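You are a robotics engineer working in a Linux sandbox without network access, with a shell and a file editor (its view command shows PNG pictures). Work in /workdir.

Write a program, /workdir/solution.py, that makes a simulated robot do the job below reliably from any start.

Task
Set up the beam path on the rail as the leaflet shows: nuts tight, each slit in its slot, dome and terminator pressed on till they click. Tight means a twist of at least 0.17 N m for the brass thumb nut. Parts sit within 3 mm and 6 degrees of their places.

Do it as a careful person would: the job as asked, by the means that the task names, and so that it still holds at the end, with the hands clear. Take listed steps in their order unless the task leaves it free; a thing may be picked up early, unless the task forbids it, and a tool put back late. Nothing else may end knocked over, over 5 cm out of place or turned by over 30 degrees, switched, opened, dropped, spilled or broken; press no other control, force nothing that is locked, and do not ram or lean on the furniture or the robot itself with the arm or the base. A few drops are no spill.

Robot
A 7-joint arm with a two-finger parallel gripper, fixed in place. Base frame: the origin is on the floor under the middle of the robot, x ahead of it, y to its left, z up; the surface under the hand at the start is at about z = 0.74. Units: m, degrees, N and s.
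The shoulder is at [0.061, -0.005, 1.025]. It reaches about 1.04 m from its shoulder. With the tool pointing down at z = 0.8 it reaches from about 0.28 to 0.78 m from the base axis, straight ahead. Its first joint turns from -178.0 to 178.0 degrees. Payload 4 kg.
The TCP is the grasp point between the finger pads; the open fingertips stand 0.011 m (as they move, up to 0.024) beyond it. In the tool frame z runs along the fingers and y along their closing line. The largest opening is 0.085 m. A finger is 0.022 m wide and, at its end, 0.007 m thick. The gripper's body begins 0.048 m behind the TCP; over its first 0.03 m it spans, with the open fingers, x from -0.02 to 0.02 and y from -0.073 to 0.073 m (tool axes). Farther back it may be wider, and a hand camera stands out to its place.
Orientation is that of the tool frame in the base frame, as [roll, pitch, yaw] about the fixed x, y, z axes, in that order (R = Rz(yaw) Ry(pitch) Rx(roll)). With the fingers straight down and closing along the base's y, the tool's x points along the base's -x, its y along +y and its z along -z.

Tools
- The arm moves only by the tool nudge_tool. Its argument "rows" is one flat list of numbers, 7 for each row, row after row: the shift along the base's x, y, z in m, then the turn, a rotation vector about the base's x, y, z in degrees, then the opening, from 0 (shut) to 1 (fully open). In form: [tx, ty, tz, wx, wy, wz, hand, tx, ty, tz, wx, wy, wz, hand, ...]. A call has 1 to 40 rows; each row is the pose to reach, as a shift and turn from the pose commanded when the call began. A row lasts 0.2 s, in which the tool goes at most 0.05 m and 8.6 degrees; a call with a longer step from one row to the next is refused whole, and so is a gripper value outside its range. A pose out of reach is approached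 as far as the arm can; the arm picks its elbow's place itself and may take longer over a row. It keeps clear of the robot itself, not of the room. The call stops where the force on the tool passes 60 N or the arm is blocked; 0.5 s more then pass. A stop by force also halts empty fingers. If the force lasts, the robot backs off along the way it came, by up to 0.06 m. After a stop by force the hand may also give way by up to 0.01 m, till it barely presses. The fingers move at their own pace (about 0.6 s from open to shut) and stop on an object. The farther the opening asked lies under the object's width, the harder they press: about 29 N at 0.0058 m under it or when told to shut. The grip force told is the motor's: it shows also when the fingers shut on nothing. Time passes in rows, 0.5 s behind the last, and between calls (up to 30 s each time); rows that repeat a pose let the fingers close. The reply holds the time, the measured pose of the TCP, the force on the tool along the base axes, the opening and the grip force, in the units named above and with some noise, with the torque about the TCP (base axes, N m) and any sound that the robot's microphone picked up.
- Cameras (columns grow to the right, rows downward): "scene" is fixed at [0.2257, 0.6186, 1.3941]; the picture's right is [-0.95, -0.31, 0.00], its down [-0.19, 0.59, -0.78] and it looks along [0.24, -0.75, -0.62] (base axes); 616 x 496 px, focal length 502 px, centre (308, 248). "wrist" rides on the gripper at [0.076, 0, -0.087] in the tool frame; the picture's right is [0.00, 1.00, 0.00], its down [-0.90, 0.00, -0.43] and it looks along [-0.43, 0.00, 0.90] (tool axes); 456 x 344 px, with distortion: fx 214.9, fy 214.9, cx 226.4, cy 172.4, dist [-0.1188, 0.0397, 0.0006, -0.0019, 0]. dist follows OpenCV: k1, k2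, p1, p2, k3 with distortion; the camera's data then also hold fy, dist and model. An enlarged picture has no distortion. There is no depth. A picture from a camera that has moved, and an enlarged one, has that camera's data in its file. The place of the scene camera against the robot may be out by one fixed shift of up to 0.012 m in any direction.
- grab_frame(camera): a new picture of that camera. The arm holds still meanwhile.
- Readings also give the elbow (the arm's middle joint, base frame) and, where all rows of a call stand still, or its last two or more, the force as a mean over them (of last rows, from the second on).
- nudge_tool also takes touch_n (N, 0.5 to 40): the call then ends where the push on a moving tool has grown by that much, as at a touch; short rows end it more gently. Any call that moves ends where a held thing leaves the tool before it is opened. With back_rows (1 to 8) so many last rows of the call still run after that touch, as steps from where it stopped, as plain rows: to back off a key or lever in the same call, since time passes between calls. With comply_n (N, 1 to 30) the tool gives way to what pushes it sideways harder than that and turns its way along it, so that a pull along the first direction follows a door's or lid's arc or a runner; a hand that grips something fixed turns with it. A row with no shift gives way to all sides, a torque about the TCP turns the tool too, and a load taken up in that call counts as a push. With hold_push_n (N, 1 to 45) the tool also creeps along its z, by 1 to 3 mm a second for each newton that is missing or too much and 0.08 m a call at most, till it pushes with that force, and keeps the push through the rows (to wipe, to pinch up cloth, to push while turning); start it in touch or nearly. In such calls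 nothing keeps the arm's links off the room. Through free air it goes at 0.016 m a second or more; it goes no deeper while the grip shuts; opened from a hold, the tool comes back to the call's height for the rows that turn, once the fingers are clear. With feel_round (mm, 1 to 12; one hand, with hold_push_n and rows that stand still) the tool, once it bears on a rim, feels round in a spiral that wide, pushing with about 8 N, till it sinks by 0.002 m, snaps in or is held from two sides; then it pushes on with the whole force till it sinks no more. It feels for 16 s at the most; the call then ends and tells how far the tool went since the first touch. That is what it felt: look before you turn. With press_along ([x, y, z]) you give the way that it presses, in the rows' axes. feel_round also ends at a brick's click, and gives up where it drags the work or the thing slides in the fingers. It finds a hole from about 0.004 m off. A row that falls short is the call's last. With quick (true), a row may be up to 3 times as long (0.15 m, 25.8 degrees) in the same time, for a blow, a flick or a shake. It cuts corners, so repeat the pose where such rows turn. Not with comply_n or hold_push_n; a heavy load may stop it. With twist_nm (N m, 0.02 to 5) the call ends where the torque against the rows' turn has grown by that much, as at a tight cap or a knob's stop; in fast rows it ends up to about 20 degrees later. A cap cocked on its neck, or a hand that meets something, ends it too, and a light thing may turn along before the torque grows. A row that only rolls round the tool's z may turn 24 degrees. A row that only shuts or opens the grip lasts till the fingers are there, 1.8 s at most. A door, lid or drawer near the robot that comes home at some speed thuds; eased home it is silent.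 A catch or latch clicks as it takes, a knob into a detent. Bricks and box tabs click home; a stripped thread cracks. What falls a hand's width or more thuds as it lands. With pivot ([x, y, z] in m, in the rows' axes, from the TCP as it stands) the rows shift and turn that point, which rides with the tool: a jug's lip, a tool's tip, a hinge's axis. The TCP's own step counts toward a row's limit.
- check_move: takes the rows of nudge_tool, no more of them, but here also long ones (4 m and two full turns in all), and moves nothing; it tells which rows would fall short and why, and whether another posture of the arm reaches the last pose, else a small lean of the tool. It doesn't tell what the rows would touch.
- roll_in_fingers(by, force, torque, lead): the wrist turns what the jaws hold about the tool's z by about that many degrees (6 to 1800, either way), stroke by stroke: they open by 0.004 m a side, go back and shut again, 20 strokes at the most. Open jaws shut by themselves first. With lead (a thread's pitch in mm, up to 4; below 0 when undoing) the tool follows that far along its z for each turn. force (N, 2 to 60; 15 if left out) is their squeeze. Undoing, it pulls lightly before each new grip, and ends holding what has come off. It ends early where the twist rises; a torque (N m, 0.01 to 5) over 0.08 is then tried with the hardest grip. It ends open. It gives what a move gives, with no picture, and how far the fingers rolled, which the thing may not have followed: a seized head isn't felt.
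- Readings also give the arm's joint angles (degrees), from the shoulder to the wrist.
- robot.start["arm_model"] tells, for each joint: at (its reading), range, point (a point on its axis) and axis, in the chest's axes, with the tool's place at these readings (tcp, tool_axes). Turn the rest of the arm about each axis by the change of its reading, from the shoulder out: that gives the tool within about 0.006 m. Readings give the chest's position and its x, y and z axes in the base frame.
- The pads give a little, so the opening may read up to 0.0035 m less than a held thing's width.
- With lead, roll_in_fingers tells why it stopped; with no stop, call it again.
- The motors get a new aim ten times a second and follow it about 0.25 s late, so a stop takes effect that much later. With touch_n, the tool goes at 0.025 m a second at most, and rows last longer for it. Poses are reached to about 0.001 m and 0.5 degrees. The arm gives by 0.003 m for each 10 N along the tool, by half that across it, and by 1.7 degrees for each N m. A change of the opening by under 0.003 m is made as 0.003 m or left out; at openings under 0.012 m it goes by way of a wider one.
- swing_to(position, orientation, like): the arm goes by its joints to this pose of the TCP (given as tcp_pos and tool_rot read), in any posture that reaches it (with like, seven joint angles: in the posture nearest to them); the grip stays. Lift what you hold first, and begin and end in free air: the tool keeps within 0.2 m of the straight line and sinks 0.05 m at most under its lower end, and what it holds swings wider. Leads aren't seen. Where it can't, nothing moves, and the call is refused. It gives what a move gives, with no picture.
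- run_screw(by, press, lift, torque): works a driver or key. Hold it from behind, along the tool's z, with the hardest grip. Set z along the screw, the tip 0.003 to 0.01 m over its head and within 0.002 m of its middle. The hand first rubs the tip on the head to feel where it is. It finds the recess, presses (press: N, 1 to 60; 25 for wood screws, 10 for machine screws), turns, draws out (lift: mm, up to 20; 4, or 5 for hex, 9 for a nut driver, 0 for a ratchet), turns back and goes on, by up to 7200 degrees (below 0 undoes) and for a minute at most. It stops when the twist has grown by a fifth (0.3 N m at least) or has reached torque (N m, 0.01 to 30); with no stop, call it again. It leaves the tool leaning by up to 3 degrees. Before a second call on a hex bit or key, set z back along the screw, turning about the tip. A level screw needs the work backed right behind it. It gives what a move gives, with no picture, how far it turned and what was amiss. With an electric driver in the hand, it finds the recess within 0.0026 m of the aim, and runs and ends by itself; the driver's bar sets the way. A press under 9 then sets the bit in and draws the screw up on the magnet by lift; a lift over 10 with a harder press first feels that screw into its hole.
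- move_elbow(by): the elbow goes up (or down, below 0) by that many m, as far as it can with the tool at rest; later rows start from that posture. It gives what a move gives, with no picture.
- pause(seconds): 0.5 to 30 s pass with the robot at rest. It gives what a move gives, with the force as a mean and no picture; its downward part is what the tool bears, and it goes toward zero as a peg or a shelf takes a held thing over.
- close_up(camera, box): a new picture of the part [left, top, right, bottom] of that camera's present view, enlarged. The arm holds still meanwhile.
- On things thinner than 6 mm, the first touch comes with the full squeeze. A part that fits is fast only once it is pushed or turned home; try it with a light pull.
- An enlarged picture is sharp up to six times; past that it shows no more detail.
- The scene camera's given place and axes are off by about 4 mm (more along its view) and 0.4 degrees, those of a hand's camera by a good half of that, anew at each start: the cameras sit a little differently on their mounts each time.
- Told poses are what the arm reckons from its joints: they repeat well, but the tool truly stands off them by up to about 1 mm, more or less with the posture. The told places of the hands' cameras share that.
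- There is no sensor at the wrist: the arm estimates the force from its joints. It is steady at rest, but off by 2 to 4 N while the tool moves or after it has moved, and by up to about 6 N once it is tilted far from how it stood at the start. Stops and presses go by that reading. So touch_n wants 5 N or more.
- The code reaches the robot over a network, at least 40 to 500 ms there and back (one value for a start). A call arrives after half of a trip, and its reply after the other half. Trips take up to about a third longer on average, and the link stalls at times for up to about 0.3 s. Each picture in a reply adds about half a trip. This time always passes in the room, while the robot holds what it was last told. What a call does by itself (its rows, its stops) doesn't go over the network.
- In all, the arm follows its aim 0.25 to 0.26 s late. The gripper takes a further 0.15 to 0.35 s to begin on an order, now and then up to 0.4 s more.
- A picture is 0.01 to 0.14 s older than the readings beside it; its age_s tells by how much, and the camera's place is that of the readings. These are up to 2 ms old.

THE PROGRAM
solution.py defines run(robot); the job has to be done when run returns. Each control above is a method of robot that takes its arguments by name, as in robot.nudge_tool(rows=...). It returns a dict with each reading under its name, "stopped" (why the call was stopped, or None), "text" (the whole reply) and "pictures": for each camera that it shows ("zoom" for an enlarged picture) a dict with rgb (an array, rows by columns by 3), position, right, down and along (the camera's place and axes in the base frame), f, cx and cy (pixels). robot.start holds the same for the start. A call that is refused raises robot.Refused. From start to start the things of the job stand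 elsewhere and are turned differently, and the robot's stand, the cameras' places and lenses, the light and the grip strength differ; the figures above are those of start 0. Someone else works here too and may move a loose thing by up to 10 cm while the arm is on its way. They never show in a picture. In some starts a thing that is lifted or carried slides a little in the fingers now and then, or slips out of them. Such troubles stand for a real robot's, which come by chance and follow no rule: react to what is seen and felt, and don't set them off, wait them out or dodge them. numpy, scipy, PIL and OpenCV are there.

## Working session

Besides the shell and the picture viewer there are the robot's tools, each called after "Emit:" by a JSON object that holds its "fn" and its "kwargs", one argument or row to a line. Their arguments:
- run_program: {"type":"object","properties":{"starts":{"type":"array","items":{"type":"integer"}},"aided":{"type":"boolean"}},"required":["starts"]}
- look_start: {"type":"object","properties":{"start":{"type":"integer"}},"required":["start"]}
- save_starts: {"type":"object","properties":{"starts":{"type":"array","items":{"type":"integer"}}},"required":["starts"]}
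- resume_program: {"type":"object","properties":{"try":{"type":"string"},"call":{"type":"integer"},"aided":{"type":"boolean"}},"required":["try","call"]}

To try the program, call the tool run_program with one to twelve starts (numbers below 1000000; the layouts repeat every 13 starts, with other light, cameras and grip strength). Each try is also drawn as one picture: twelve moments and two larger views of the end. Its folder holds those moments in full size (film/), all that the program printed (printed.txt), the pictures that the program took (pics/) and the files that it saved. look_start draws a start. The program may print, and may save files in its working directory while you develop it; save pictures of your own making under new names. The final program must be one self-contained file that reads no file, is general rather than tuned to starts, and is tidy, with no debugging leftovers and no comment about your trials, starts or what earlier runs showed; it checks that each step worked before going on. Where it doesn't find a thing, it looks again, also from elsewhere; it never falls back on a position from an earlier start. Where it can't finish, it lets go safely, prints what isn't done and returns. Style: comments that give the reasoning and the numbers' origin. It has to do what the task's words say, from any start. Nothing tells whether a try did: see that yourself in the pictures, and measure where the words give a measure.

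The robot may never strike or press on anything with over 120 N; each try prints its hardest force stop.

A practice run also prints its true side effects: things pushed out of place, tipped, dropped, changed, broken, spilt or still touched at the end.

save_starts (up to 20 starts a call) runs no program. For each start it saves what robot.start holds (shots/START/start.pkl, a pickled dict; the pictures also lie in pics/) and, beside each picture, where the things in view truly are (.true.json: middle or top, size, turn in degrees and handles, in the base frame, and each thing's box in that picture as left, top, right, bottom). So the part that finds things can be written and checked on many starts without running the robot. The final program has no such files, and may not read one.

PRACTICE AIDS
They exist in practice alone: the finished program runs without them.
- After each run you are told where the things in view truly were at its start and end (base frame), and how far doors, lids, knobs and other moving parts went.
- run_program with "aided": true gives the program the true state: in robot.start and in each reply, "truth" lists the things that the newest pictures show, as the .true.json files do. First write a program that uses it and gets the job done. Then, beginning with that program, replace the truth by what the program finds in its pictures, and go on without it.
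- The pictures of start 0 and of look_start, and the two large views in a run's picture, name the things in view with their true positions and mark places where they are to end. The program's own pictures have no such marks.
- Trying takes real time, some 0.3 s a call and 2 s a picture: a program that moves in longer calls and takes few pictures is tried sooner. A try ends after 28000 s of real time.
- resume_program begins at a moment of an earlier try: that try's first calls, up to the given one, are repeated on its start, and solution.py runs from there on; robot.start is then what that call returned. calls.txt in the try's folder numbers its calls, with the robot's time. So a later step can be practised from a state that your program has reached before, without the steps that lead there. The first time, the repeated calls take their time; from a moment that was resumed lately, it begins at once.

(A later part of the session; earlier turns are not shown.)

```bash
cd /workdir; ls; ls dev dev/src runs; cat dev/src/a_geom.py
```

```text
dev
lib.py
pics
runs
shots
solution.py
start0
dev:
lay.py
mini.py
mont.py
pm.py
src
t1.pkl
t1.py
t1b.pkl
t1b.py
t1c.pkl
t1c.py
x_close.py
x_collect.py

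dev/src:
a_geom.py
c_view.py

runs:
002_start0
003_start0
004_start0
005_start0
005_start1
005_start7
006_start10
006_start11
006_start12
006_start2
006_start3
006_start4
006_start5
006_start6
006_start8
006_start9
007_start0
007_start6
007_start9
import itertools
import math

import cv2
import numpy as np
from scipy import ndimage
from scipy.spatial import ConvexHull
from scipy.spatial.transform import Rotation

MM = 0.001
UP = np.array([0.0, 0.0, 1.0])


# ------------------------------------------------------------------ poses (4 x 4, metres)

def unit(v):
    return v / (np.linalg.norm(v, axis=-1, keepdims=True) + 1e-12)


def turn(axis, degrees):
    return Rotation.from_rotvec(np.radians(degrees) * unit(np.asarray(axis, float))).as_matrix()


def pose(position=(0, 0, 0), rotation=None):
    T = np.eye(4)
    T[:3, 3] = position
    if rotation is not None:
        T[:3, :3] = rotation
    return T


def flat_pose(x, y, z, yaw=0.0):
    return pose((x, y, z), turn(UP, yaw))


def inverse(T):
    return pose(-T[:3, :3].T @ T[:3, 3], T[:3, :3].T)


def apply(T, points):
    return np.asarray(points) @ T[:3, :3].T + T[:3, 3]


def shifted(T, by):
    return pose(T[:3, 3] + by, T[:3, :3])


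def from_twist(t):
    return pose(t[:3], Rotation.from_rotvec(t[3:]).as_matrix())


def to_twist(T):
    return np.r_[T[:3, 3], Rotation.from_matrix(T[:3, :3]).as_rotvec()]


def angle_between(a, b):
    return np.degrees(np.arccos(np.clip(np.sum(unit(a) * unit(b), -1), -1, 1)))


def rotation_between(a, b):
    """The shortest rotation that takes direction a to direction b."""
    axis = np.cross(a, b)
    if np.linalg.norm(axis) < 1e-9:
        axis = np.cross(a, [0.6, 0.8, 0.01])
    return turn(axis, angle_between(a, b))


def heading(v):
    return np.degrees(np.arctan2(v[..., 1], v[..., 0]))


def wrapped(degrees):
    return (degrees + 180.0) % 360.0 - 180.0


# ------------------------------------------------------------------ solid models (drawn in mm)

def block(x0, x1, y0, y1, z0, z1, radius=0.0):
    """Corners of a box whose edges may be rounded."""
    points = []
    for sign in itertools.product((-1, 1), repeat=3):
        corner = np.where(np.array(sign) < 0, (x0, y0, z0), (x1, y1, z1)) - radius * np.array(sign)
        ways = list(itertools.product((0, 1), repeat=3))[1:] if radius else [(1, 1, 1)]
        points += [corner + radius * unit(np.multiply(way, sign) * 1.0) for way in ways]
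    return np.array(points)


def circle(radius, z, x=0.0, y=0.0, sides=24):
    a = np.arange(sides) * 2 * np.pi / sides
    return np.c_[x + radius * np.cos(a), y + radius * np.sin(a), np.full(sides, float(z))]


def turned(profile, x=0.0, y=0.0, sides=24):
    """Corners of an upright lathe-turned solid; profile lists (radius, height)."""
    return np.vstack([circle(r, z, x, y, sides) for r, z in profile])


def oblong(x, y, half_x, half_y, z):
    return np.array([[x + i * half_x, y + j * half_y, z] for i, j in ((-1, -1), (1, -1), (1, 1), (-1, 1))])


def mouth(rim, throat):
    """Lines of a chamfered opening in a top face: its rim, and the throat under the chamfer."""
    return [(rim, UP, 0.0), (throat, None, rim[0, 2] - throat[0, 2])]


class Shape:
    """A rigid thing made of convex solids (colour, corners) and of lines drawn on them.

    It keeps what the fits need: face planes for hiding, samples along all edges with the
    normals of the two faces that meet there, and coloured samples of the surface.
    A line is (corners, normal of its face or None for a chamfer's throat, depth under the surface).
    """

    def __init__(self, solids, lines=(), spacing=1.5, round_about_z=False):
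        self.round = round_about_z
        self.spacing = spacing * MM
        self.hulls, self.boxes, edges, skin = [], [], [], []
        for colour, corners in solids:
            corners = np.asarray(corners, float) * MM
            hull = ConvexHull(corners)
            self.hulls.append(np.unique(hull.equations.round(7), axis=0))
            self.boxes.append((corners.min(0), corners.max(0)))
            for face, others in enumerate(hull.neighbors):
                for k, other in enumerate(others):
                    n1, n2 = hull.equations[face, :3], hull.equations[other, :3]
                    if other > face and n1 @ n2 < 0.9999:
                        a, b = corners[np.delete(hull.simplices[face], k)]
                        edges.append((a, b, n1, n2, n1 @ n2 < 0.85, 0.0))
            skin += [(p, n, colour) for p, n in self._surface(corners, hull)]
        for corners, normal, depth in lines:
            corners = np.asarray(corners, float) * MM
            for a, b in zip(corners, np.roll(corners, -1, 0)):
                n = unit(unit(np.cross(UP, b - a)) + UP) if normal is None else np.asarray(normal, float)
                edges.append((a, b, n, n, True, depth * MM))
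        rows = []
        for a, b, n1, n2, crease, depth in edges:
            length = np.linalg.norm(b - a)
            count = max(1, round(length / self.spacing))
            for s in (np.arange(count) + 0.5) / count:
                rows.append(np.r_[a + s * (b - a), (b - a) / length, n1, n2, crease, depth, length / count / MM])
        rows = np.array(rows)
        self.points, self.tangents, self.n1, self.n2 = (rows[:, i:i + 3] for i in (0, 3, 6, 9))
        self.crease, self.depth, self.length = rows[:, 12] > 0, rows[:, 13], rows[:, 14]
        self.planes = np.vstack(self.hulls)
        self.first_plane = np.cumsum([0] + [len(h) for h in self.hulls[:-1]])
        self.corners = np.vstack([np.asarray(c, float) for _, c in solids]) * MM
        self.solids = [(colour, np.asarray(c, float) * MM) for colour, c in solids]
        self.centre = (self.corners.min(0) + self.corners.max(0)) / 2
        self.radius = np.linalg.norm(self.corners - self.centre, axis=1).max()
        points, normals = np.array([s[0] for s in skin]), np.array([s[1] for s in skin])
        outer = self.distance(points + 0.3 * MM * normals) > 0
        self.skin, self.skin_normals = points[outer], normals[outer]
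        self.skin_colours = np.array([s[2] for s in skin])[outer]

    def _surface(self, corners, hull):
        """Evenly spread (point, normal) pairs on a hull, from a low-discrepancy sequence."""
        a, b, c = (corners[hull.simplices[:, i]] for i in range(3))
        area = np.cumsum(np.linalg.norm(np.cross(b - a, c - a), axis=1) / 2)
        count = int(np.clip(area[-1] / (2 * self.spacing) ** 2, 8, 400))
        k = np.arange(count) + 0.5
        face = np.searchsorted(area, k / count * area[-1])
        u, v = np.sqrt(k * 0.7548777 % 1)[:, None], (k * 0.5698403 % 1)[:, None]
        return zip(a[face] * (1 - u) + b[face] * u * (1 - v) + c[face] * u * v, hull.equations[face, :3])

    def distance(self, points):
        """Signed distance to the nearest face plane: exact over faces, a little short at corners."""
        return np.maximum.reduceat(points @ self.planes[:, :3].T + self.planes[:, 3], self.first_plane, 1).min(1)

    def hides(self, points, eye, slack=0.2 * MM):
        """Which sight lines from the points to the eye (both in this frame) pass through a solid."""
        ray = eye - points
        to_centre = self.centre - points
        along = np.clip(np.sum(to_centre * ray, 1) / np.sum(ray * ray, 1), 0, 1)
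        near = np.linalg.norm(to_centre - along[:, None] * ray, axis=1) < self.radius - min(slack, 0)
        hidden = np.zeros(len(points), bool)
        if near.any():
            outside = points[near] @ self.planes[:, :3].T + self.planes[:, 3] + slack
            rate = ray[near] @ self.planes[:, :3].T
            t = -outside / np.where(np.abs(rate) < 1e-12, 1e-12, rate)
            enter = np.maximum.reduceat(np.where(rate <= -1e-12, t, 0), self.first_plane, 1)
            leave = np.minimum.reduceat(np.where(rate > -1e-12, t, 1), self.first_plane, 1)
            hidden[near] = (np.maximum(enter, 0) < np.minimum(leave, 1)).any(1)
        return hidden

    def visible_edges(self, eye):
        """Indices of the edge samples that show from the eye, and which of them lie on an outline."""
        ray = unit(eye - self.points)
        f1, f2 = np.sum(ray * self.n1, 1), np.sum(ray * self.n2, 1)
        outline = f1 * f2 < 0
        index = np.flatnonzero(outline | (self.crease & (np.minimum(f1, f2) > 0.12)))
        index = index[~self.hides(self.points[index] + self.depth[index, None] * UP, eye)]
        return index, outline[index]


class Thing:
    """A shape at a pose."""

    def __init__(self, name, shape, T):
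        self.name, self.shape, self.T = name, shape, T

    @property
    def centre(self):
        return apply(self.T, self.shape.centre)

    def at(self, T):
        return Thing(self.name, self.shape, T)

    def local(self, points):
        return (np.asarray(points) - self.T[:3, 3]) @ self.T[:3, :3]

    def distance(self, points):
        return self.shape.distance(self.local(points))

    def hides(self, points, eye, slack=0.2 * MM):
        return self.shape.hides(self.local(points), self.local(eye), slack)


def hidden_by(things, points, eye, slack=-0.3 * MM):
    hidden = np.zeros(len(points), bool)
    for thing in things:
        hidden |= thing.hides(points, eye, slack)
    return hidden
```

```bash
cd /workdir; cat dev/src/c_view.py; cat dev/pm.py
```

```text
# ------------------------------------------------------------------ pictures and edge fitting

class Mount:
    """How a camera truly sits against its told pose (a correction in the camera's own frame)."""

    def __init__(self, metres, degrees):
        self.error = np.eye(4)
        self.spread = np.r_[[metres] * 3, [np.radians(degrees)] * 3]


class View:
    """One picture as a pinhole image, with the things that ride in front of the lens."""

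    def __init__(self, picture, mount, hand=(), station=None):
        self.mount, self.hand, self.station = mount, list(hand), station
        self.told = pose(picture["position"], np.c_[picture["right"], picture["down"], picture["along"]])
        # The told centre counts from the picture's corner; OpenCV counts from the first pixel's middle.
        self.f, self.c = float(picture["f"]), np.array([picture["cx"], picture["cy"]]) - 0.5
        self.rgb = np.ascontiguousarray(picture["rgb"])
        self.size = np.array(self.rgb.shape[1::-1])
        self.dist = picture.get("dist")
        if self.dist is not None:
            K = np.array([[self.f, 0, self.c[0]], [0, picture.get("fy", self.f), self.c[1]], [0, 0, 1]])
            self.rgb = cv2.undistort(self.rgb, K, np.asarray(self.dist, float))
        self._gradient = None

    @property
    def T(self):
        return self.told @ self.mount.error

    @property
    def eye(self):
        return self.T[:3, 3]

    def project(self, points):
        T = self.T
        q = (np.asarray(points) - T[:3, 3]) @ T[:3, :3]
        return q[..., :2] / np.maximum(q[..., 2:], 1e-3) * self.f + self.c

    def rays(self, pixels):
        xy = (np.asarray(pixels, float) - self.c) / self.f
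        return unit(np.concatenate([xy, np.ones(xy.shape[:-1] + (1,))], -1)) @ self.T[:3, :3].T

    def on_level(self, pixels, z):
        rays = self.rays(pixels)
        return self.eye + rays * (z - self.eye[2]) / np.minimum(rays[..., 2:], -1e-3)

    def inside(self, pixels, border=2):
        return np.all((pixels >= border) & (pixels <= self.size - 1 - border), -1)

    def pixel_size(self, point):
        return abs((point - self.eye) @ self.T[:3, 2]) / self.f

    def may_show(self, thing):
        middle, corner = self.rays([self.size / 2, (0, 0)])
        to_thing = thing.centre - self.eye
        half_width = np.degrees(np.arcsin(min(1.0, thing.shape.radius / np.linalg.norm(to_thing))))
        return half_width >= 90 or angle_between(middle, to_thing) < half_width + 1.2 * angle_between(middle, corner)

    def shows(self, point, border=0.0):
        point = np.asarray(point)
        return bool(self.inside(self.project(point), border / self.pixel_size(point))
                    and not hidden_by(self.hand, point[None], self.eye)[0])

    @property
    def gradient(self):
        if self._gradient is None:
            smooth = cv2.GaussianBlur(self.rgb.astype(np.float32), (0, 0), 0.8)
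            self._gradient = [cv2.Sobel(smooth, cv2.CV_32F, *d, scale=0.125) for d in ((1, 0), (0, 1))]
        return self._gradient

    def edge_strength(self, pixels, normals):
        """Colour change across a line at these pixels, less the change along it (levels a pixel)."""
        gx, gy = (sample(g, pixels) for g in self.gradient)
        nx, ny = normals[..., :1], normals[..., 1:]
        across, along = gx * nx + gy * ny, gy * nx - gx * ny
        return np.sqrt(np.maximum(np.mean(across * across - along * along, -1), 0))


def sample(image, pixels):
    """Bilinear samples of an image at pixel positions of any array shape."""
    flat = np.asarray(pixels, np.float32).reshape(-1, 2)
    rows = -(-len(flat) // 256)
    padded = np.zeros((max(rows, 1) * 256, 2), np.float32)
    padded[:len(flat)] = flat
    values = cv2.remap(image, padded.reshape(-1, 256, 2), None, cv2.INTER_LINEAR, borderMode=cv2.BORDER_REPLICATE)
    return values.reshape((-1,) + image.shape[2:])[:len(flat)].reshape(np.shape(pixels)[:-1] + image.shape[2:])


def saturate(strength):
    """0 to 1: an edge of 3 levels a pixel stands clear of the cameras' grain (about 1)."""
    return strength ** 2 / (strength ** 2 + 9.0)


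class Trace:
    """The edges of a thing that one view shows, and where the picture has them."""

    def __init__(self, thing, view, others=(), most=500):
        self.thing, self.view, shape = thing, view, thing.shape
        self.index = np.zeros(0, int)
        if not view.may_show(thing):
            return
        index, _ = shape.visible_edges(thing.local(view.eye))
        points = apply(thing.T, shape.points[index])
        seen = view.inside(view.project(points), 4)
        index, points = index[seen], points[seen]
        stride = max(1, len(index) // most)
        index, points = index[::stride], points[::stride]
        hidden = hidden_by(others, points, view.eye, 0.4 * MM) | hidden_by(view.hand, points, view.eye)
        self.index = index[~hidden]
        self.stride = stride

    def place(self):
        shape, T = self.thing.shape, self.thing.T
        self.points = apply(T, shape.points[self.index])
        self.pixels = self.view.project(self.points)
        step = self.view.project(self.points + 1e-4 * shape.tangents[self.index] @ T[:3, :3].T) - self.pixels
        self.scale = self.view.pixel_size(self.points.mean(0))
        self.normals = unit(step[:, ::-1] * [1, -1])
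        # An edge counts by the length (mm) that it has in the picture, so one seen end-on hardly counts.
        self.length = shape.length[self.index] * self.stride * np.linalg.norm(step, axis=1) * self.scale / 1e-4

    def measure(self, reach):
        """Offsets (pixels) to the likeliest edge within reach (m) of each sample, and their weights."""
        self.place()
        reach = max(reach / self.scale, 1.3)
        steps = np.arange(-math.ceil(2 * reach) - 1, math.ceil(2 * reach) + 2.0)
        line = self.pixels[:, None] + steps[:, None] * self.normals[:, None]
        g = self.view.edge_strength(line, self.normals[:, None]) * self.view.inside(line, 1)
        left, mid, right = g[:, :-2], g[:, 1:-1], g[:, 2:]
        peak = (mid > left) & (mid >= right)
        offset = steps[1:-1] + np.clip(0.5 * (left - right) / np.minimum(left - 2 * mid + right, -1e-6), -0.5, 0.5)
        nearness = np.exp(-0.5 * (offset / reach) ** 2)
        best = np.argmax(peak * saturate(mid) * (mid + 1) ** 0.3 * nearness, 1)
        rows = np.arange(len(best))
        self.offset = offset[rows, best]
        self.found = (peak * saturate(mid) * nearness)[rows, best]
        self.reach = reach


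def traces_of(thing, views, others=(), most=500):
    others = [o for o in others if o is not thing]
    return [t for t in (Trace(thing, view, others, most) for view in views) if len(t.index) >= 6]


def edge_support(thing, views, others=(), reach=0.35 * MM):
    """The share of the thing's expected edges that the pictures do show, and their length in mm."""
    found = total = 0.0
    for trace in traces_of(thing, views, others):
        trace.measure(reach)
        found, total = found + trace.found @ trace.length, total + trace.length.sum()
    return found / max(total, 1e-9), total


def spread(shift_mm, turn_degrees):
    """Standard deviations of a pose along and about its own x, y and z."""
    return np.r_[np.broadcast_to(shift_mm, 3) * MM, np.radians(np.broadcast_to(turn_degrees, 3))]


def fit(things, views, reaches, spreads, others=(), priors=None, mounts=(), most=500):
    """Move things (and camera mounts) till their edges lie on the pictures' edges.

    Robust Gauss-Newton, two steps for each search reach (mm). Each pose is held to its prior by
    its spread. The arm's told pose errs by some tenths of a millimetre with the posture, so every
    station that pictures were taken from may shift by that much as well.
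    """
    priors = priors or [thing.T.copy() for thing in things]
    stations = list(dict.fromkeys(view.station for view in views))
    first_mount, first_station = 6 * len(things), 6 * (len(things) + len(mounts))
    size = first_station + 3 * len(stations)
    stiffness = np.concatenate(list(spreads) + [m.spread for m in mounts] + [[0.4 * MM] * 3] * len(stations)) ** -2.0
    for reach in reaches:
        traces = [(k, trace) for k, thing in enumerate(things)
                  for trace in traces_of(thing, views, list(others) + list(things), most)]
        for _ in range(2):
            away = [to_twist(inverse(prior) @ thing.T) for prior, thing in zip(priors, things)]
            away = np.concatenate(away + [to_twist(m.error) for m in mounts] + [np.zeros(3 * len(stations))])
            H, b = np.diag(stiffness), -stiffness * away
            for k, trace in traces:
                trace.measure(reach * MM)
                view, T = trace.view, trace.view.T
                q = (trace.points - T[:3, 3]) @ T[:3, :3]
                n = trace.normals
                in_camera = np.c_[n, -np.sum(n * q[:, :2], 1) / q[:, 2]] * (view.f / q[:, 2:])
                in_base = in_camera @ T[:3, :3].T
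                in_thing = in_base @ things[k].T[:3, :3]
                J = np.zeros((len(q), size))
                J[:, 6 * k:6 * k + 6] = np.c_[in_thing, np.cross(things[k].shape.points[trace.index], in_thing)]
                if view.mount in mounts:
                    i = first_mount + 6 * list(mounts).index(view.mount)
                    J[:, i:i + 6] = -np.c_[in_camera, np.cross(q, in_camera)]
                i = first_station + 3 * stations.index(view.station)
                J[:, i:i + 3] = -in_base
                # Errors of neighbouring samples go together: each 4 mm of edge counts as one reading.
                weight = trace.found * trace.length / 4.0 / (0.6 * trace.reach) ** 2
                H += J.T @ (J * weight[:, None])
                b += J.T @ (weight * trace.offset)
            step = np.linalg.solve(H, b)
            for k, thing in enumerate(things):
                thing.T = thing.T @ from_twist(step[6 * k:6 * k + 6])
            for k, mount in enumerate(mounts):
                mount.error = mount.error @ from_twist(step[first_mount + 6 * k:first_mount + 6 * k + 6])
    return np.sqrt(np.diag(np.linalg.inv(H)))[:first_mount].reshape(-1, 6)

# parametric models for dimension fitting (dev only)
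import sys,json,os,glob
exec(open('/workdir/dev/src/a_geom.py').read());exec(open('/workdir/dev/src/c_view.py').read())
P=dict(fw=13,f0=-70,f1=40,fh=10,h0=-56,h1=30,hr0=3.6,hr1=3.6,
 bx=47.5,by=21,bz=48,s0=-32.5,s1=-7.5,s2=15.5,s3=38.5,sw=10.5,sn=4.2,sl=16.8,ch=1.6,
 sf1=58,dr=23.5,dz0=18,dz1=29,dri=20,dch=1.5,dfl=21,ky=48,kw=9,kz=28,ki=7,kch=1.5,
 ex0=-20,ex1=19,ey=22,ez=60,er=2.5,nr=8.5,nz=70,ni=6,nch=1.2,finx=25,finy=19,finz=56,nx=0,
 rl=217.5,ry0=-78,ry1=47,rh=15,u0=-101,u1=-5,u2=91,u3=177,sr=3,sh=23,pr=3,ph=17,
 tx0=-217,tx1=-172,ty=30,tz=64,tr=4,lx=-192,lr=8.5,lz=71,br=4,bh=81,
 cw=5,cz=50,bl=-62,bt=1.5,bz0=34,bz1=50,c0=0)
def foot(p,y1=None,c='metal'):
    return [(c,block(-p['fw'],p['fw'],p['f0'],y1 or p['f1'],0,p['fh']))],[(circle(p['hr0'],p['fh'],0,p['h0'],12),UP,0),(circle(p['hr1'],p['fh'],0,p['h1'],12),UP,0)]
def holder(p,sg):
    s,l=foot(p);s.append(('metal',block(-p['bx'],p['bx'],-p['by'],p['by'],p['fh'],p['bz'])))
    for i in range(4):
        x=sg*p['s%d'%i];w=p['sn'] if i else p['sw'];c=p['ch']
        l+=mouth(oblong(x,0,w,p['sl'],p['bz']),oblong(x,0,w-c,p['sl']-c,p['bz']-c))
    return Shape(s,l,3)
def stage(p):
    s,l=foot(p,p['sf1']);c=p['dch'];k=p['kw'];z=p['kz']
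    s+=[('metal',turned([(p['dr'],p['dz0']),(p['dr'],p['dz1'])],sides=32)),('metal',block(-k,k,p['ky']-k,p['ky']+k,p['fh'],z))]
    l+=mouth(circle(p['dri'],p['dz1'],sides=32),circle(p['dri']-c,p['dz1']-c,sides=32))+mouth(oblong(0,p['ky'],p['ki'],p['ki'],z),oblong(0,p['ky'],p['ki']-p['kch'],p['ki']-p['kch'],z-p['kch']))
    return Shape(s,l,3)
def detector(p):
    s,l=foot(p);c=p['nch']
    s+=[('dark',block(p['ex0'],p['ex1'],-p['ey'],p['ey'],p['fh'],p['ez'],p['er'])),('metal',turned([(p['nr'],p['ez']),(p['nr'],p['nz'])],p['nx'])),('metal',block(p['ex1'],p['finx'],-p['finy'],p['finy'],16,p['finz']))]
    l+=mouth(circle(p['ni'],p['nz'],p['nx']),circle(p['ni']-c,p['nz']-c,p['nx']))
    return Shape(s,l,3)
def rail(p):
    s=[('dark',block(-p['rl'],p['rl'],p['ry0'],p['ry1'],-p['rh'],0)),('cream',block(p['tx0'],p['tx1'],-p['ty'],p['ty'],-4,p['tz'],p['tr'])),
       ('dark',turned([(p['lr'],p['tz']),(p['lr'],p['lz'])],p['lx'],0,16)),('white',turned([(p['br'],p['lz']),(p['br'],p['bh']-3),(1.5,p['bh'])],p['lx'],0,12))]
    for i in range(4):
        s+=[('metal',turned([(p['sr'],0),(p['sr'],p['sh']-0.8),(p['sr']-0.8,p['sh'])],p['u%d'%i],p['h0'],12)),('metal',turned([(p['pr'],0),(p['pr'],p['ph']-2.5),(p['pr']-1.4,p['ph'])],p['u%d'%i],p['h1'],12))]
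    return Shape(s,[],4)
def screen(p):
    w=p['cw'];return Shape([('dark',block(-w,w,-w,w,p['c0'],p['cz'],0.8)),('brass',block(-p['bt'],p['bt'],p['bl'],-w,p['bz0'],p['bz1']))],[],2)
MAKE=dict(silver=lambda p:holder(p,1),teal=lambda p:holder(p,-1),stage=stage,detector=detector,rail=rail,screen=screen)
FING=Shape([('dark',block(-12,12,42,52,-30,11)*[1,s,1]) for s in (1,-1)]+[('dark',block(-14,14,40,70,-60,-12)*[1,s,1]) for s in (1,-1)]+[('dark',block(-15,15,-45,45,-90,-62))],spacing=20)
CAM=pose([0.0757,0,-0.0872],np.array([[0,1,0],[-0.903,0,-0.4297],[-0.4297,0,0.903]]).T)
def loadpic(f):
    c=json.load(open(f[:-4]+'.json'));c['rgb']=cv2.imread(f)[...,::-1];return c
def loadviews(run,mount,sel=None,kind='zoom'):
    out=[]
    for f in sorted(glob.glob(f'/workdir/runs/{run}/pics/*_{kind}.png')):
        n=int(os.path.basename(f)[:3]);c=loadpic(f)
        if c['position'][2]>1.35 or (sel is not None and n not in sel): continue
        v=View(c,mount,station=tuple(np.round(c['position'],2)));v.hand=[Thing('hand',FING,v.told@inverse(CAM))];v.name=f'{run[:3]}/{n}';out.append(v)
    return out
def overlay(v,things,others=(),sc=1):
    im=cv2.resize(v.rgb[...,::-1],None,fx=sc,fy=sc,interpolation=cv2.INTER_CUBIC)
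    for t in things:
        for tr in traces_of(t,[v],list(others)+list(things),3000):
            tr.measure(0.35*MM)
            for q,f in zip(tr.pixels,tr.found): cv2.circle(im,tuple(np.round(((q+0.5)*sc-0.5)*16).astype(int)),14,(0,255,0) if f>0.4 else (0,0,255),-1,cv2.LINE_AA,4)
    cv2.putText(im,getattr(v,'name',''),(3,12),0,0.4,(0,255,255),1);return im
def sheet(ims,cols,out='/workdir/pics/m.png'):
    h=max(i.shape[0] for i in ims);w=max(i.shape[1] for i in ims);M=np.zeros((-(-len(ims)//cols)*h,cols*w,3),np.uint8)
    for k,i in enumerate(ims): M[k//cols*h:k//cols*h+i.shape[0],k%cols*w:k%cols*w+i.shape[1]]=i
    cv2.imwrite(out,M)
from scipy.spatial import cKDTree
def fitdims(P,MAKE,things,viewsof,keys,reach,spreads,mounts,sig=2.0,kind=lambda t:t.name):
    """one joint GN step on dims+poses+mounts+stations"""
    kinds=set(kind(t) for t in things);shapes={k:MAKE[k](P) for k in kinds};D={}
    for t in things: t.shape=shapes[kind(t)]
    for k in kinds:
        class Rec(dict):
            used=set()
            def __getitem__(s,x): s.used.add(x);return dict.__getitem__(s,x)
        r=Rec(P);r.used=set();MAKE[k](r);S=shapes[k]
        feat=lambda S:np.c_[S.points,(S.n1+S.n2)*0.01,np.abs(S.tangents)*0.01]
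        for key in keys:
            if key in r.used:
                S2=MAKE[k]({**P,key:P[key]+0.01});d=S2.points[cKDTree(feat(S2)).query(feat(S))[1]]-S.points
                d-=np.sum(d*S.tangents,1,keepdims=True)*S.tangents;d/=0.01;d[np.linalg.norm(d,axis=1)>3*MM]=0;D[k,key]=d
    st=list({(id(v.mount),v.station) for t in things for v in viewsof(t)});a=len(keys);m0=a+6*len(things);s0=m0+6*len(mounts);N=s0+3*len(st)
    stiff=np.concatenate([[sig]*a]+list(spreads)+[m.spread for m in mounts]+[[0.3*MM]*3]*len(st))**-2.;H=np.diag(stiff);b=np.zeros(N)
    for k,m in enumerate(mounts): b[m0+6*k:m0+6*k+6]=-to_twist(m.error)/m.spread**2
    for k,t in enumerate(things):
        for tr in traces_of(t,viewsof(t),[o for o in things if viewsof(o) is viewsof(t)],1500):
            tr.measure(reach*MM);v=tr.view;T=v.T;q=(tr.points-T[:3,3])@T[:3,:3];n=tr.normals
            ic=np.c_[n,-np.sum(n*q[:,:2],1)/q[:,2]]*(v.f/q[:,2:]);ib=ic@T[:3,:3].T;it=ib@t.T[:3,:3];J=np.zeros((len(q),N))
            for j,key in enumerate(keys):
                if (kind(t),key) in D: J[:,j]=np.sum(it*D[kind(t),key][tr.index],1)
            J[:,a+6*k:a+6*k+6]=np.c_[it,np.cross(t.shape.points[tr.index],it)]
            i=m0+6*mounts.index(v.mount);J[:,i:i+6]=-np.c_[ic,np.cross(q,ic)]
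            i=s0+3*st.index((id(v.mount),v.station));J[:,i:i+3]=-ib
            w=tr.found*tr.length/4/(0.6*tr.reach)**2;H+=J.T@(J*w[:,None]);b+=J.T@(w*tr.offset)
    x=np.linalg.solve(H,b)
    for j,key in enumerate(keys): P[key]=float(P[key]+x[j])
    for k,t in enumerate(things): t.T=t.T@from_twist(x[a+6*k:a+6*k+6])
    for k,m in enumerate(mounts): m.error=m.error@from_twist(x[m0+6*k:m0+6*k+6])
    shapes={k:MAKE[k](P) for k in kinds}
    for t in things: t.shape=shapes[kind(t)]
    return dict(zip(keys,np.sqrt(np.diag(np.linalg.inv(H)))[:a])),x[s0:].reshape(-1,3)
```

```bash
cd /workdir; cat dev/lay.py; cat dev/x_collect.py; cat lib.py; cat dev/t1c.py
```

```text
import numpy as np
def _R(a):
    a=np.radians(a);return np.array([[np.cos(a),-np.sin(a),0],[np.sin(a),np.cos(a),0],[0,0,1]])
OFF={0:(0,0),2:(-.05,0),3:(0,-.05),4:(.05,.05),5:(0,-.05),6:(0,-.05),8:(.1,0),9:(0,-.05),10:(-.05,0),11:(-.05,-.05),12:(-.1,-.05)}
def room(l):
    """R,t taking layout-0 base coords to layout l"""
    l%=13
    if l in OFF: return np.eye(3),np.array([*OFF[l],0.])
    R=_R(45)
    if l==1: return R,np.array([0.648,0.168,0])-R@[0.477,-0.49,0]
    return R,np.array([0.555,0.11,0])-R@[0.42,-0.415,0]
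SILVER={0:(.43,.26),1:(.085,.665),2:(.382,.267),3:(.445,.219),4:(.497,.316),5:(.431,.207),6:(.43,.21),7:(.077,.606),8:(.524,.276),9:(.45,.221),10:(.394,.271),11:(.399,.229),12:(.338,.215)}
def which(truth):
    c=[t['centre'][:2] for t in truth if t['name']=='silver slit holder'][0]
    return min(SILVER,key=lambda k:np.hypot(*(np.array(SILVER[k])-c)))
import numpy as np, cv2
from scipy.spatial.transform import Rotation as Rot
DOWN=np.diag([-1.,1,-1])
CAM_P=np.array([0.0757,0,-0.0872]); CAM_R=np.array([[0,1,0],[-0.903,0,-0.4297],[-0.4297,0,0.903]]).T
def Rz(a): return Rot.from_euler('z',a,degrees=True).as_matrix()
SH=np.array([0.06,0,1.025])
def posture(p,R):
    z=R[:,2];w=p-0.3095*z-SH;d=np.linalg.norm(w);j1=np.arctan2(w[1],w[0])
    if d>0.725: return None
    j4=np.pi-np.arccos((.4208**2+.3143**2-d*d)/(2*.4208*.3143))
    j2=np.arccos(w[2]/d)-np.arccos((.4208**2+d*d-.3143**2)/(2*.4208*d))
    rad=np.array([np.cos(j1),np.sin(j1),0]);n=np.array([-rad[1],rad[0],0])
    f=rad*np.sin(j2+j4)+np.array([0,0,np.cos(j2+j4)]);b=np.cross(n,f)
    j6=np.arccos(f@z);j5=np.arctan2(-z@n,z@b);n2=np.cross(f,z);n2/=np.linalg.norm(n2);x0=np.cross(z,n2)
    j7=np.arctan2(-np.cross(x0,R[:,0])@z,x0@R[:,0])
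    q=np.degrees([j1,j2,0,j4,j5,j6,j7])
    return q if abs(q[5])<113 and abs(q[6])<165 else None
def proj(c,P):
    P=np.asarray(P,float)-np.array(c['position'])
    x=P@np.array(c['right']);y=P@np.array(c['down']);z=P@np.array(c['along'])
    x=x/z;y=y/z
    if c.get('dist') is not None:
        k1,k2,p1,p2,k3=c['dist'];r=x*x+y*y;g=1+k1*r+k2*r*r
        x,y=x*g,y*g
    return np.stack([x*c['f']+c['cx'],y*c['f']+c['cy']],-1)
def zoom(robot,name,c,P,w):
    H,W=c['rgb'].shape[:2];u,v=proj(c,P);h=c['f']*w/2/np.linalg.norm(P-c['position']);k=h*H/W
    u=np.clip(u,h,W-h);v=np.clip(v,k,H-k)
    return robot.close_up(camera=name,box=[float(u-h),float(v-k),float(u+h),float(v+k)])
def goto(robot,p,R):
    q=posture(p,R)
    r=robot.swing_to(position=[float(x) for x in p],orientation=[float(x) for x in Rot.from_matrix(R).as_euler('xyz',degrees=True)],like=[float(x) for x in q])

def viewpose(T,C,j7):
    best=None
    for yaw in range(0,360,10):
        for tilt in (0,10,20,30,40):
            az=np.arctan2(C[1],C[0]-0.06)
            R=Rot.from_rotvec(np.radians(tilt)*np.array([np.sin(az),-np.cos(az),0])).as_matrix()@Rz(yaw)@DOWN
            p=C-R@CAM_P;q=posture(p,R)
            if q is None or p[2]<0.94: continue
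            d=(T-C)@R@CAM_R;d/=np.linalg.norm(d)
            cost=np.degrees(np.arccos(d@[0,-0.2,0.979]))+0.05*abs(q[6]-j7)+0.1*tilt
            if best is None or cost<best[0]: best=(cost,p,R)
    return best
def run(robot):
    l=which(robot.start['truth']);Rr,t=room(l)
    T=Rr@[0.47,-0.44,0.76]+t
    print('layout',l)
    k=0
    for az,el in ((170,58),(60,62),(290,62)):
        a=np.radians(az)+np.arctan2(T[1],T[0]-0.06)
        C=T+0.36*np.array([np.cos(a)*np.cos(np.radians(el)),np.sin(a)*np.cos(np.radians(el)),np.sin(np.radians(el))])
        b=viewpose(T,C,0)
        if b is None: print('no view');continue
        goto(robot,b[1],b[2])
        c=robot.grab_frame(camera='wrist')['pictures']['wrist']
        e1=c['right']*[1,1,0];e1/=np.linalg.norm(e1);e2=np.cross([0,0,1],e1)
        for i in (-0.085,0.085):
            for j in (-0.12,0,0.12): zoom(robot,'wrist',c,T+i*e1+j*e2,0.2)
    T2=Rr@[0.55,0.05,0.76]+t
    b=viewpose(T2,Rr@[0.4,0.05,1.2]+t,0);goto(robot,b[1],b[2]);robot.grab_frame(camera='wrist')
    b=viewpose(T2,Rr@[0.45,0.3,1.15]+t,0);goto(robot,b[1],b[2]);robot.grab_frame(camera='wrist')
    c=robot.grab_frame(camera='scene')['pictures']['scene']
    zoom(robot,'scene',c,T,0.45)
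    zoom(robot,'scene',c,Rr@[0.80,-0.22,0.85]+t,0.4)
import numpy as np, cv2, json, pickle
from scipy.spatial.transform import Rotation as Rot
def ray(c,u,v):
    if 'dist' in c and c['dist'] is not None:
        K=np.array([[c['f'],0,c['cx']],[0,c.get('fy',c['f']),c['cy']],[0,0,1]])
        x,y=cv2.undistortPointsIter(np.array([[[u,v]]],float),K,np.array(c['dist'],float),None,None,(3,50,1e-9))[0,0]
    else: x,y=(u-c['cx'])/c['f'],(v-c['cy'])/c['f']
    d=x*np.array(c['right'])+y*np.array(c['down'])+np.array(c['along'])
    return np.array(c['position']),d/np.linalg.norm(d)
def onz(c,u,v,z):
    p,d=ray(c,u,v); return p+d*(z-p[2])/d[2]
def proj(c,P):
    P=np.asarray(P,float)-np.array(c['position'])
    x=P@np.array(c['right']);y=P@np.array(c['down']);z=P@np.array(c['along'])
    x=x/z;y=y/z
    if 'dist' in c and c['dist'] is not None:
        k1,k2,p1,p2,k3=c['dist'];r=x*x+y*y;g=1+k1*r+k2*r*r+k3*r**3
        x,y=x*g+2*p1*x*y+p2*(r+2*x*x),y*g+p1*(r+2*y*y)+2*p2*x*y
    return np.stack([x*c['f']+c['cx'],y*c.get('fy',c['f'])+c['cy']],-1)
def load(path):
    c=json.load(open(path+'.json'));c['rgb']=cv2.imread(path+'.png')[...,::-1].copy();return c
def tri(rays):
    A=np.zeros((3,3));b=np.zeros(3)
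    for p,d in rays:
        M=np.eye(3)-np.outer(d,d);A+=M;b+=M@p
    return np.linalg.solve(A,b)
from pm import *
import pickle,time
np.set_printoptions(precision=2,suppress=True)
m=Mount(2.3*MM,0.25)
P,Ts,m.error=pickle.load(open('t1.pkl','rb'))
V=loadviews('004_start0',m,range(0,54))+loadviews('007_start0',m,range(0,21))
P.update(h0=-58.5,hr0=3.8,fh=8,rh=16,sr=3,sh=16,ph=10,u0=-103,u1=-5.5,u2=91.5,u3=182,tx0=-215,tx1=-168,ty=30,tz=66,tr=4,lx=-192,lr=8.5,lz=73,bh=81,br=4,ry0=-80,ry1=45,bz=48,nz=70,kz=27.5,dz1=29,kch=1.2)
th=[Thing(n,MAKE[n](P),T) for n,T in zip('silver teal stage detector rail screen'.split(),Ts)]
rl=th.pop(4)
sp=[spread((3,3,.001),(.001,.001,2))]*4+[spread(3,3)]
keys=[k for k in P if k not in('c0','rl','cz','dfl','sr','tr','bz','nz')]
for r in (1,.8,.6,.6,.5,.5,.4,.4,.3,.3,.3):
    sd,stn=fitdims(P,MAKE,th,lambda t:V,keys,r,sp,[m])
print({k:round(v,1) for k,v in P.items()});print(to_twist(m.error)*[1e3,1e3,1e3,57,57,57]);print(stn.T*1000)
for t in th: print(t.name,t.centre*1000,heading(t.T[:3,0]),t.T[2,3],np.round(edge_support(t,V,th),2))
pickle.dump((P,[t.T for t in th],m.error),open('t1c.pkl','wb'))
N={v.name:v for v in V}
def tri(*a):
    A=np.zeros((3,3));b=np.zeros(3)
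    for n,u,v in a:
        d=N[n].rays([u%456,v%347]);M=np.eye(3)-np.outer(d,d);A+=M;b+=M@N[n].eye
    return Thing('',None,flat_pose(.5764,-.127,.74,-93.75)).local(np.linalg.solve(A,b))*1000
print('corner',tri(('004/36',825,294),('004/53',528,627)),'stud3',tri(('004/36',602,291),('004/53',514,458)),'stud2',tri(('004/36',571,149),('004/53',756,473)),'pin3',tri(('004/36',798,265),('004/53',592,623)))
print('bulb',tri(('004/45',1090,331),('004/51',303,660),('007/16',1627,598)),'snout',tri(('004/45',1080,139),('004/51',141,552)))
```

```bash
cd /workdir; ls runs/004_start0/pics | grep png | tr '\n' ' '; echo; ls runs/007_start0/pics | grep png | tr '\n' ' '; cat shots/0/pics/000_scene.true.json | head -c 3000; cat dev/mont.py
```

```text
000_scene.png 000_wrist.png 002_wrist.png 003_zoom.png 004_zoom.png 005_zoom.png 006_zoom.png 007_zoom.png 010_wrist.png 011_zoom.png 012_zoom.png 013_zoom.png 014_zoom.png 015_zoom.png 017_wrist.png 018_zoom.png 019_zoom.png 020_zoom.png 021_zoom.png 022_zoom.png 025_wrist.png 026_zoom.png 027_zoom.png 028_zoom.png 029_zoom.png 030_zoom.png 033_wrist.png 034_zoom.png 035_zoom.png 036_zoom.png 039_wrist.png 040_zoom.png 041_zoom.png 042_zoom.png 044_wrist.png 045_zoom.png 046_zoom.png 047_zoom.png 050_wrist.png 051_zoom.png 052_zoom.png 053_zoom.png 055_wrist.png 056_zoom.png 059_wrist.png 060_zoom.png 
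000_scene.png 000_wrist.png 002_wrist.png 003_zoom.png 004_zoom.png 005_zoom.png 006_zoom.png 009_wrist.png 010_zoom.png 011_zoom.png 012_zoom.png 013_zoom.png 015_wrist.png 016_zoom.png 018_zoom.png 019_zoom.png 020_zoom.png 023_scene.png 024_zoom.png 026_scene.png 027_zoom.png 029_scene.png 030_zoom.png 034_scene.png 035_zoom.png 036_zoom.png 037_zoom.png 039_scene.png 040_zoom.png 041_zoom.png 042_zoom.png 044_scene.png 045_zoom.png 046_zoom.png 047_zoom.png {"time_s": 0.0, "things": [{"name": "alignment rail", "centre": [0.577, -0.126, 0.788], "size": [0.435, 0.125, 0.097], "yaw": -94.0, "tilt": 0, "foot_top_z": [0.74, 0.837], "box": [170, 187, 320, 332]}, {"name": "silver slit holder", "centre": [0.43, 0.26, 0.772], "size": [0.096, 0.11, 0.048], "yaw": -90.0, "tilt": 0, "foot_top_z": [0.748, 0.796], "box": [205, 375, 287, 457]}, {"name": "sample stage", "centre": [0.439, 0.157, 0.762], "size": [0.047, 0.128, 0.029], "yaw": -90.0, "tilt": 0, "foot_top_z": [0.748, 0.777], "box": [228, 346, 309, 388]}, {"name": "teal slit holder", "centre": [0.58, 0.26, 0.772], "size": [0.096, 0.11, 0.048], "yaw": -90.0, "tilt": 0, "foot_top_z": [0.748, 0.796], "box": [108, 351, 192, 427]}, {"name": "strip detector", "centre": [0.58, 0.156, 0.783], "size": [0.046, 0.11, 0.07], "yaw": -90.0, "tilt": 0, "foot_top_z": [0.748, 0.818], "box": [154, 311, 222, 365]}, {"name": "brass scatter screen", "centre": [0.523, 0.208, 0.774], "size": [0.01, 0.067, 0.05], "yaw": -90.0, "tilt": 2, "foot_top_z": [0.748, 0.8], "box": [181, 355, 224, 376]}, {"name": "orange foil cassette", "centre": [0.573, -0.379, 0.763], "size": [0.016, 0.03, 0.046], "yaw": 19.0, "tilt": 0, "foot_top_z": [0.74, 0.786], "box": [293, 171, 300, 193]}, {"name": "red divergence slit", "centre": [0.59, -0.487, 0.755], "size": [0.009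, 0.03, 0.046], "yaw": -125.0, "tilt": 90, "foot_top_z": [0.74, 0.77], "box": [297, 158, 309, 172]}, {"name": "yellow beam mask", "centre": [0.502, -0.559, 0.771], "size": [0.009, 0.03, 0.046], "yaw": -111.0, "tilt": 0, "foot_top_z": [0.748, 0.794], "box": [338, 141, 349, 157]}, {"name": "blue guard slit", "centre": [0.651, -0.422, 0.763], "size": [0.009, 0.03, 0.046], "yaw": -134.0, "tilt": 0, "foot_top_z": [0.74, 0.786], "box": [268, 158, 276, 180]}, {"name": "green receiving slit", "centre": [0.549, -0.564, 0.771], "size": [0.009, 0.03, 0.046], "yaw": -172.0, "tilt": 0, "foot_top_z": [0.748, 0.794], "box": [324, 137, 329, 153]}, {"name": "white beta filter", "centre": [0.609, -0.435, 0.763], "size": [0.009, 0.03, 0.046], "yaw": 134.0, "tilt": 0, "foot_top_z": [0.74, 0.786], "box": [284, 160, 296, 178]}, {"name": "purple attenuator", "centre": [0.477, -0.49, 0.774], "size": [0.009, 0.03, 0.046], "yaw": -90.0, "tilt": 0, "foot_top_z": [0.751, 0.797], "box": [340, 153, 352, 168]}, {"name": "orange foil cassette", "centre": [0.477, -0.45, 0.774], "size": [0.016, 0.03, 0.046], "yaw": -90.0, "tilt": 0, "foot_top_z": [0.751, 0.797], "box": [335, 160, 349, 177]}, {"name": "pink powder mount", "centre": [0.441, -0.355, 0.751], "size": [0.036, 0.035, 0.014], "yaw": -71.0, "tilt": 15, "foot_top_z": [0.738, 0.764], "box": [338, 193, 354, 208]}, {"name": "brass thumb nut", "centre": [0.331, -0.424, 0.749], "size": [0.025, 0.025, 0.015], "yaw": -72.0, "tilt": 11, "foot_top_z": [0.738, 0.759], "box": [392, 189, 404, 199]}]}import sys,cv2,numpy as np
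# usage: mont.py out cols scale files...
out,cols,sc=sys.argv[1],int(sys.argv[2]),float(sys.argv[3])
ims=[cv2.imread(f) for f in sys.argv[4:]]
ims=[cv2.resize(i,None,fx=sc,fy=sc,interpolation=cv2.INTER_CUBIC if sc>1 else cv2.INTER_AREA) for i in ims]
h=max(i.shape[0] for i in ims);w=max(i.shape[1] for i in ims)
rows=(len(ims)+cols-1)//cols
M=np.zeros((rows*h,cols*w,3),np.uint8)
for k,i in enumerate(ims):
    M[k//cols*h:k//cols*h+i.shape[0],k%cols*w:k%cols*w+i.shape[1]]=i
    cv2.putText(M,sys.argv[4+k].split('/')[-1][:-4],(k%cols*w+3,k//cols*h+12),0,0.4,(0,255,255),1)
cv2.imwrite(out,M)
```

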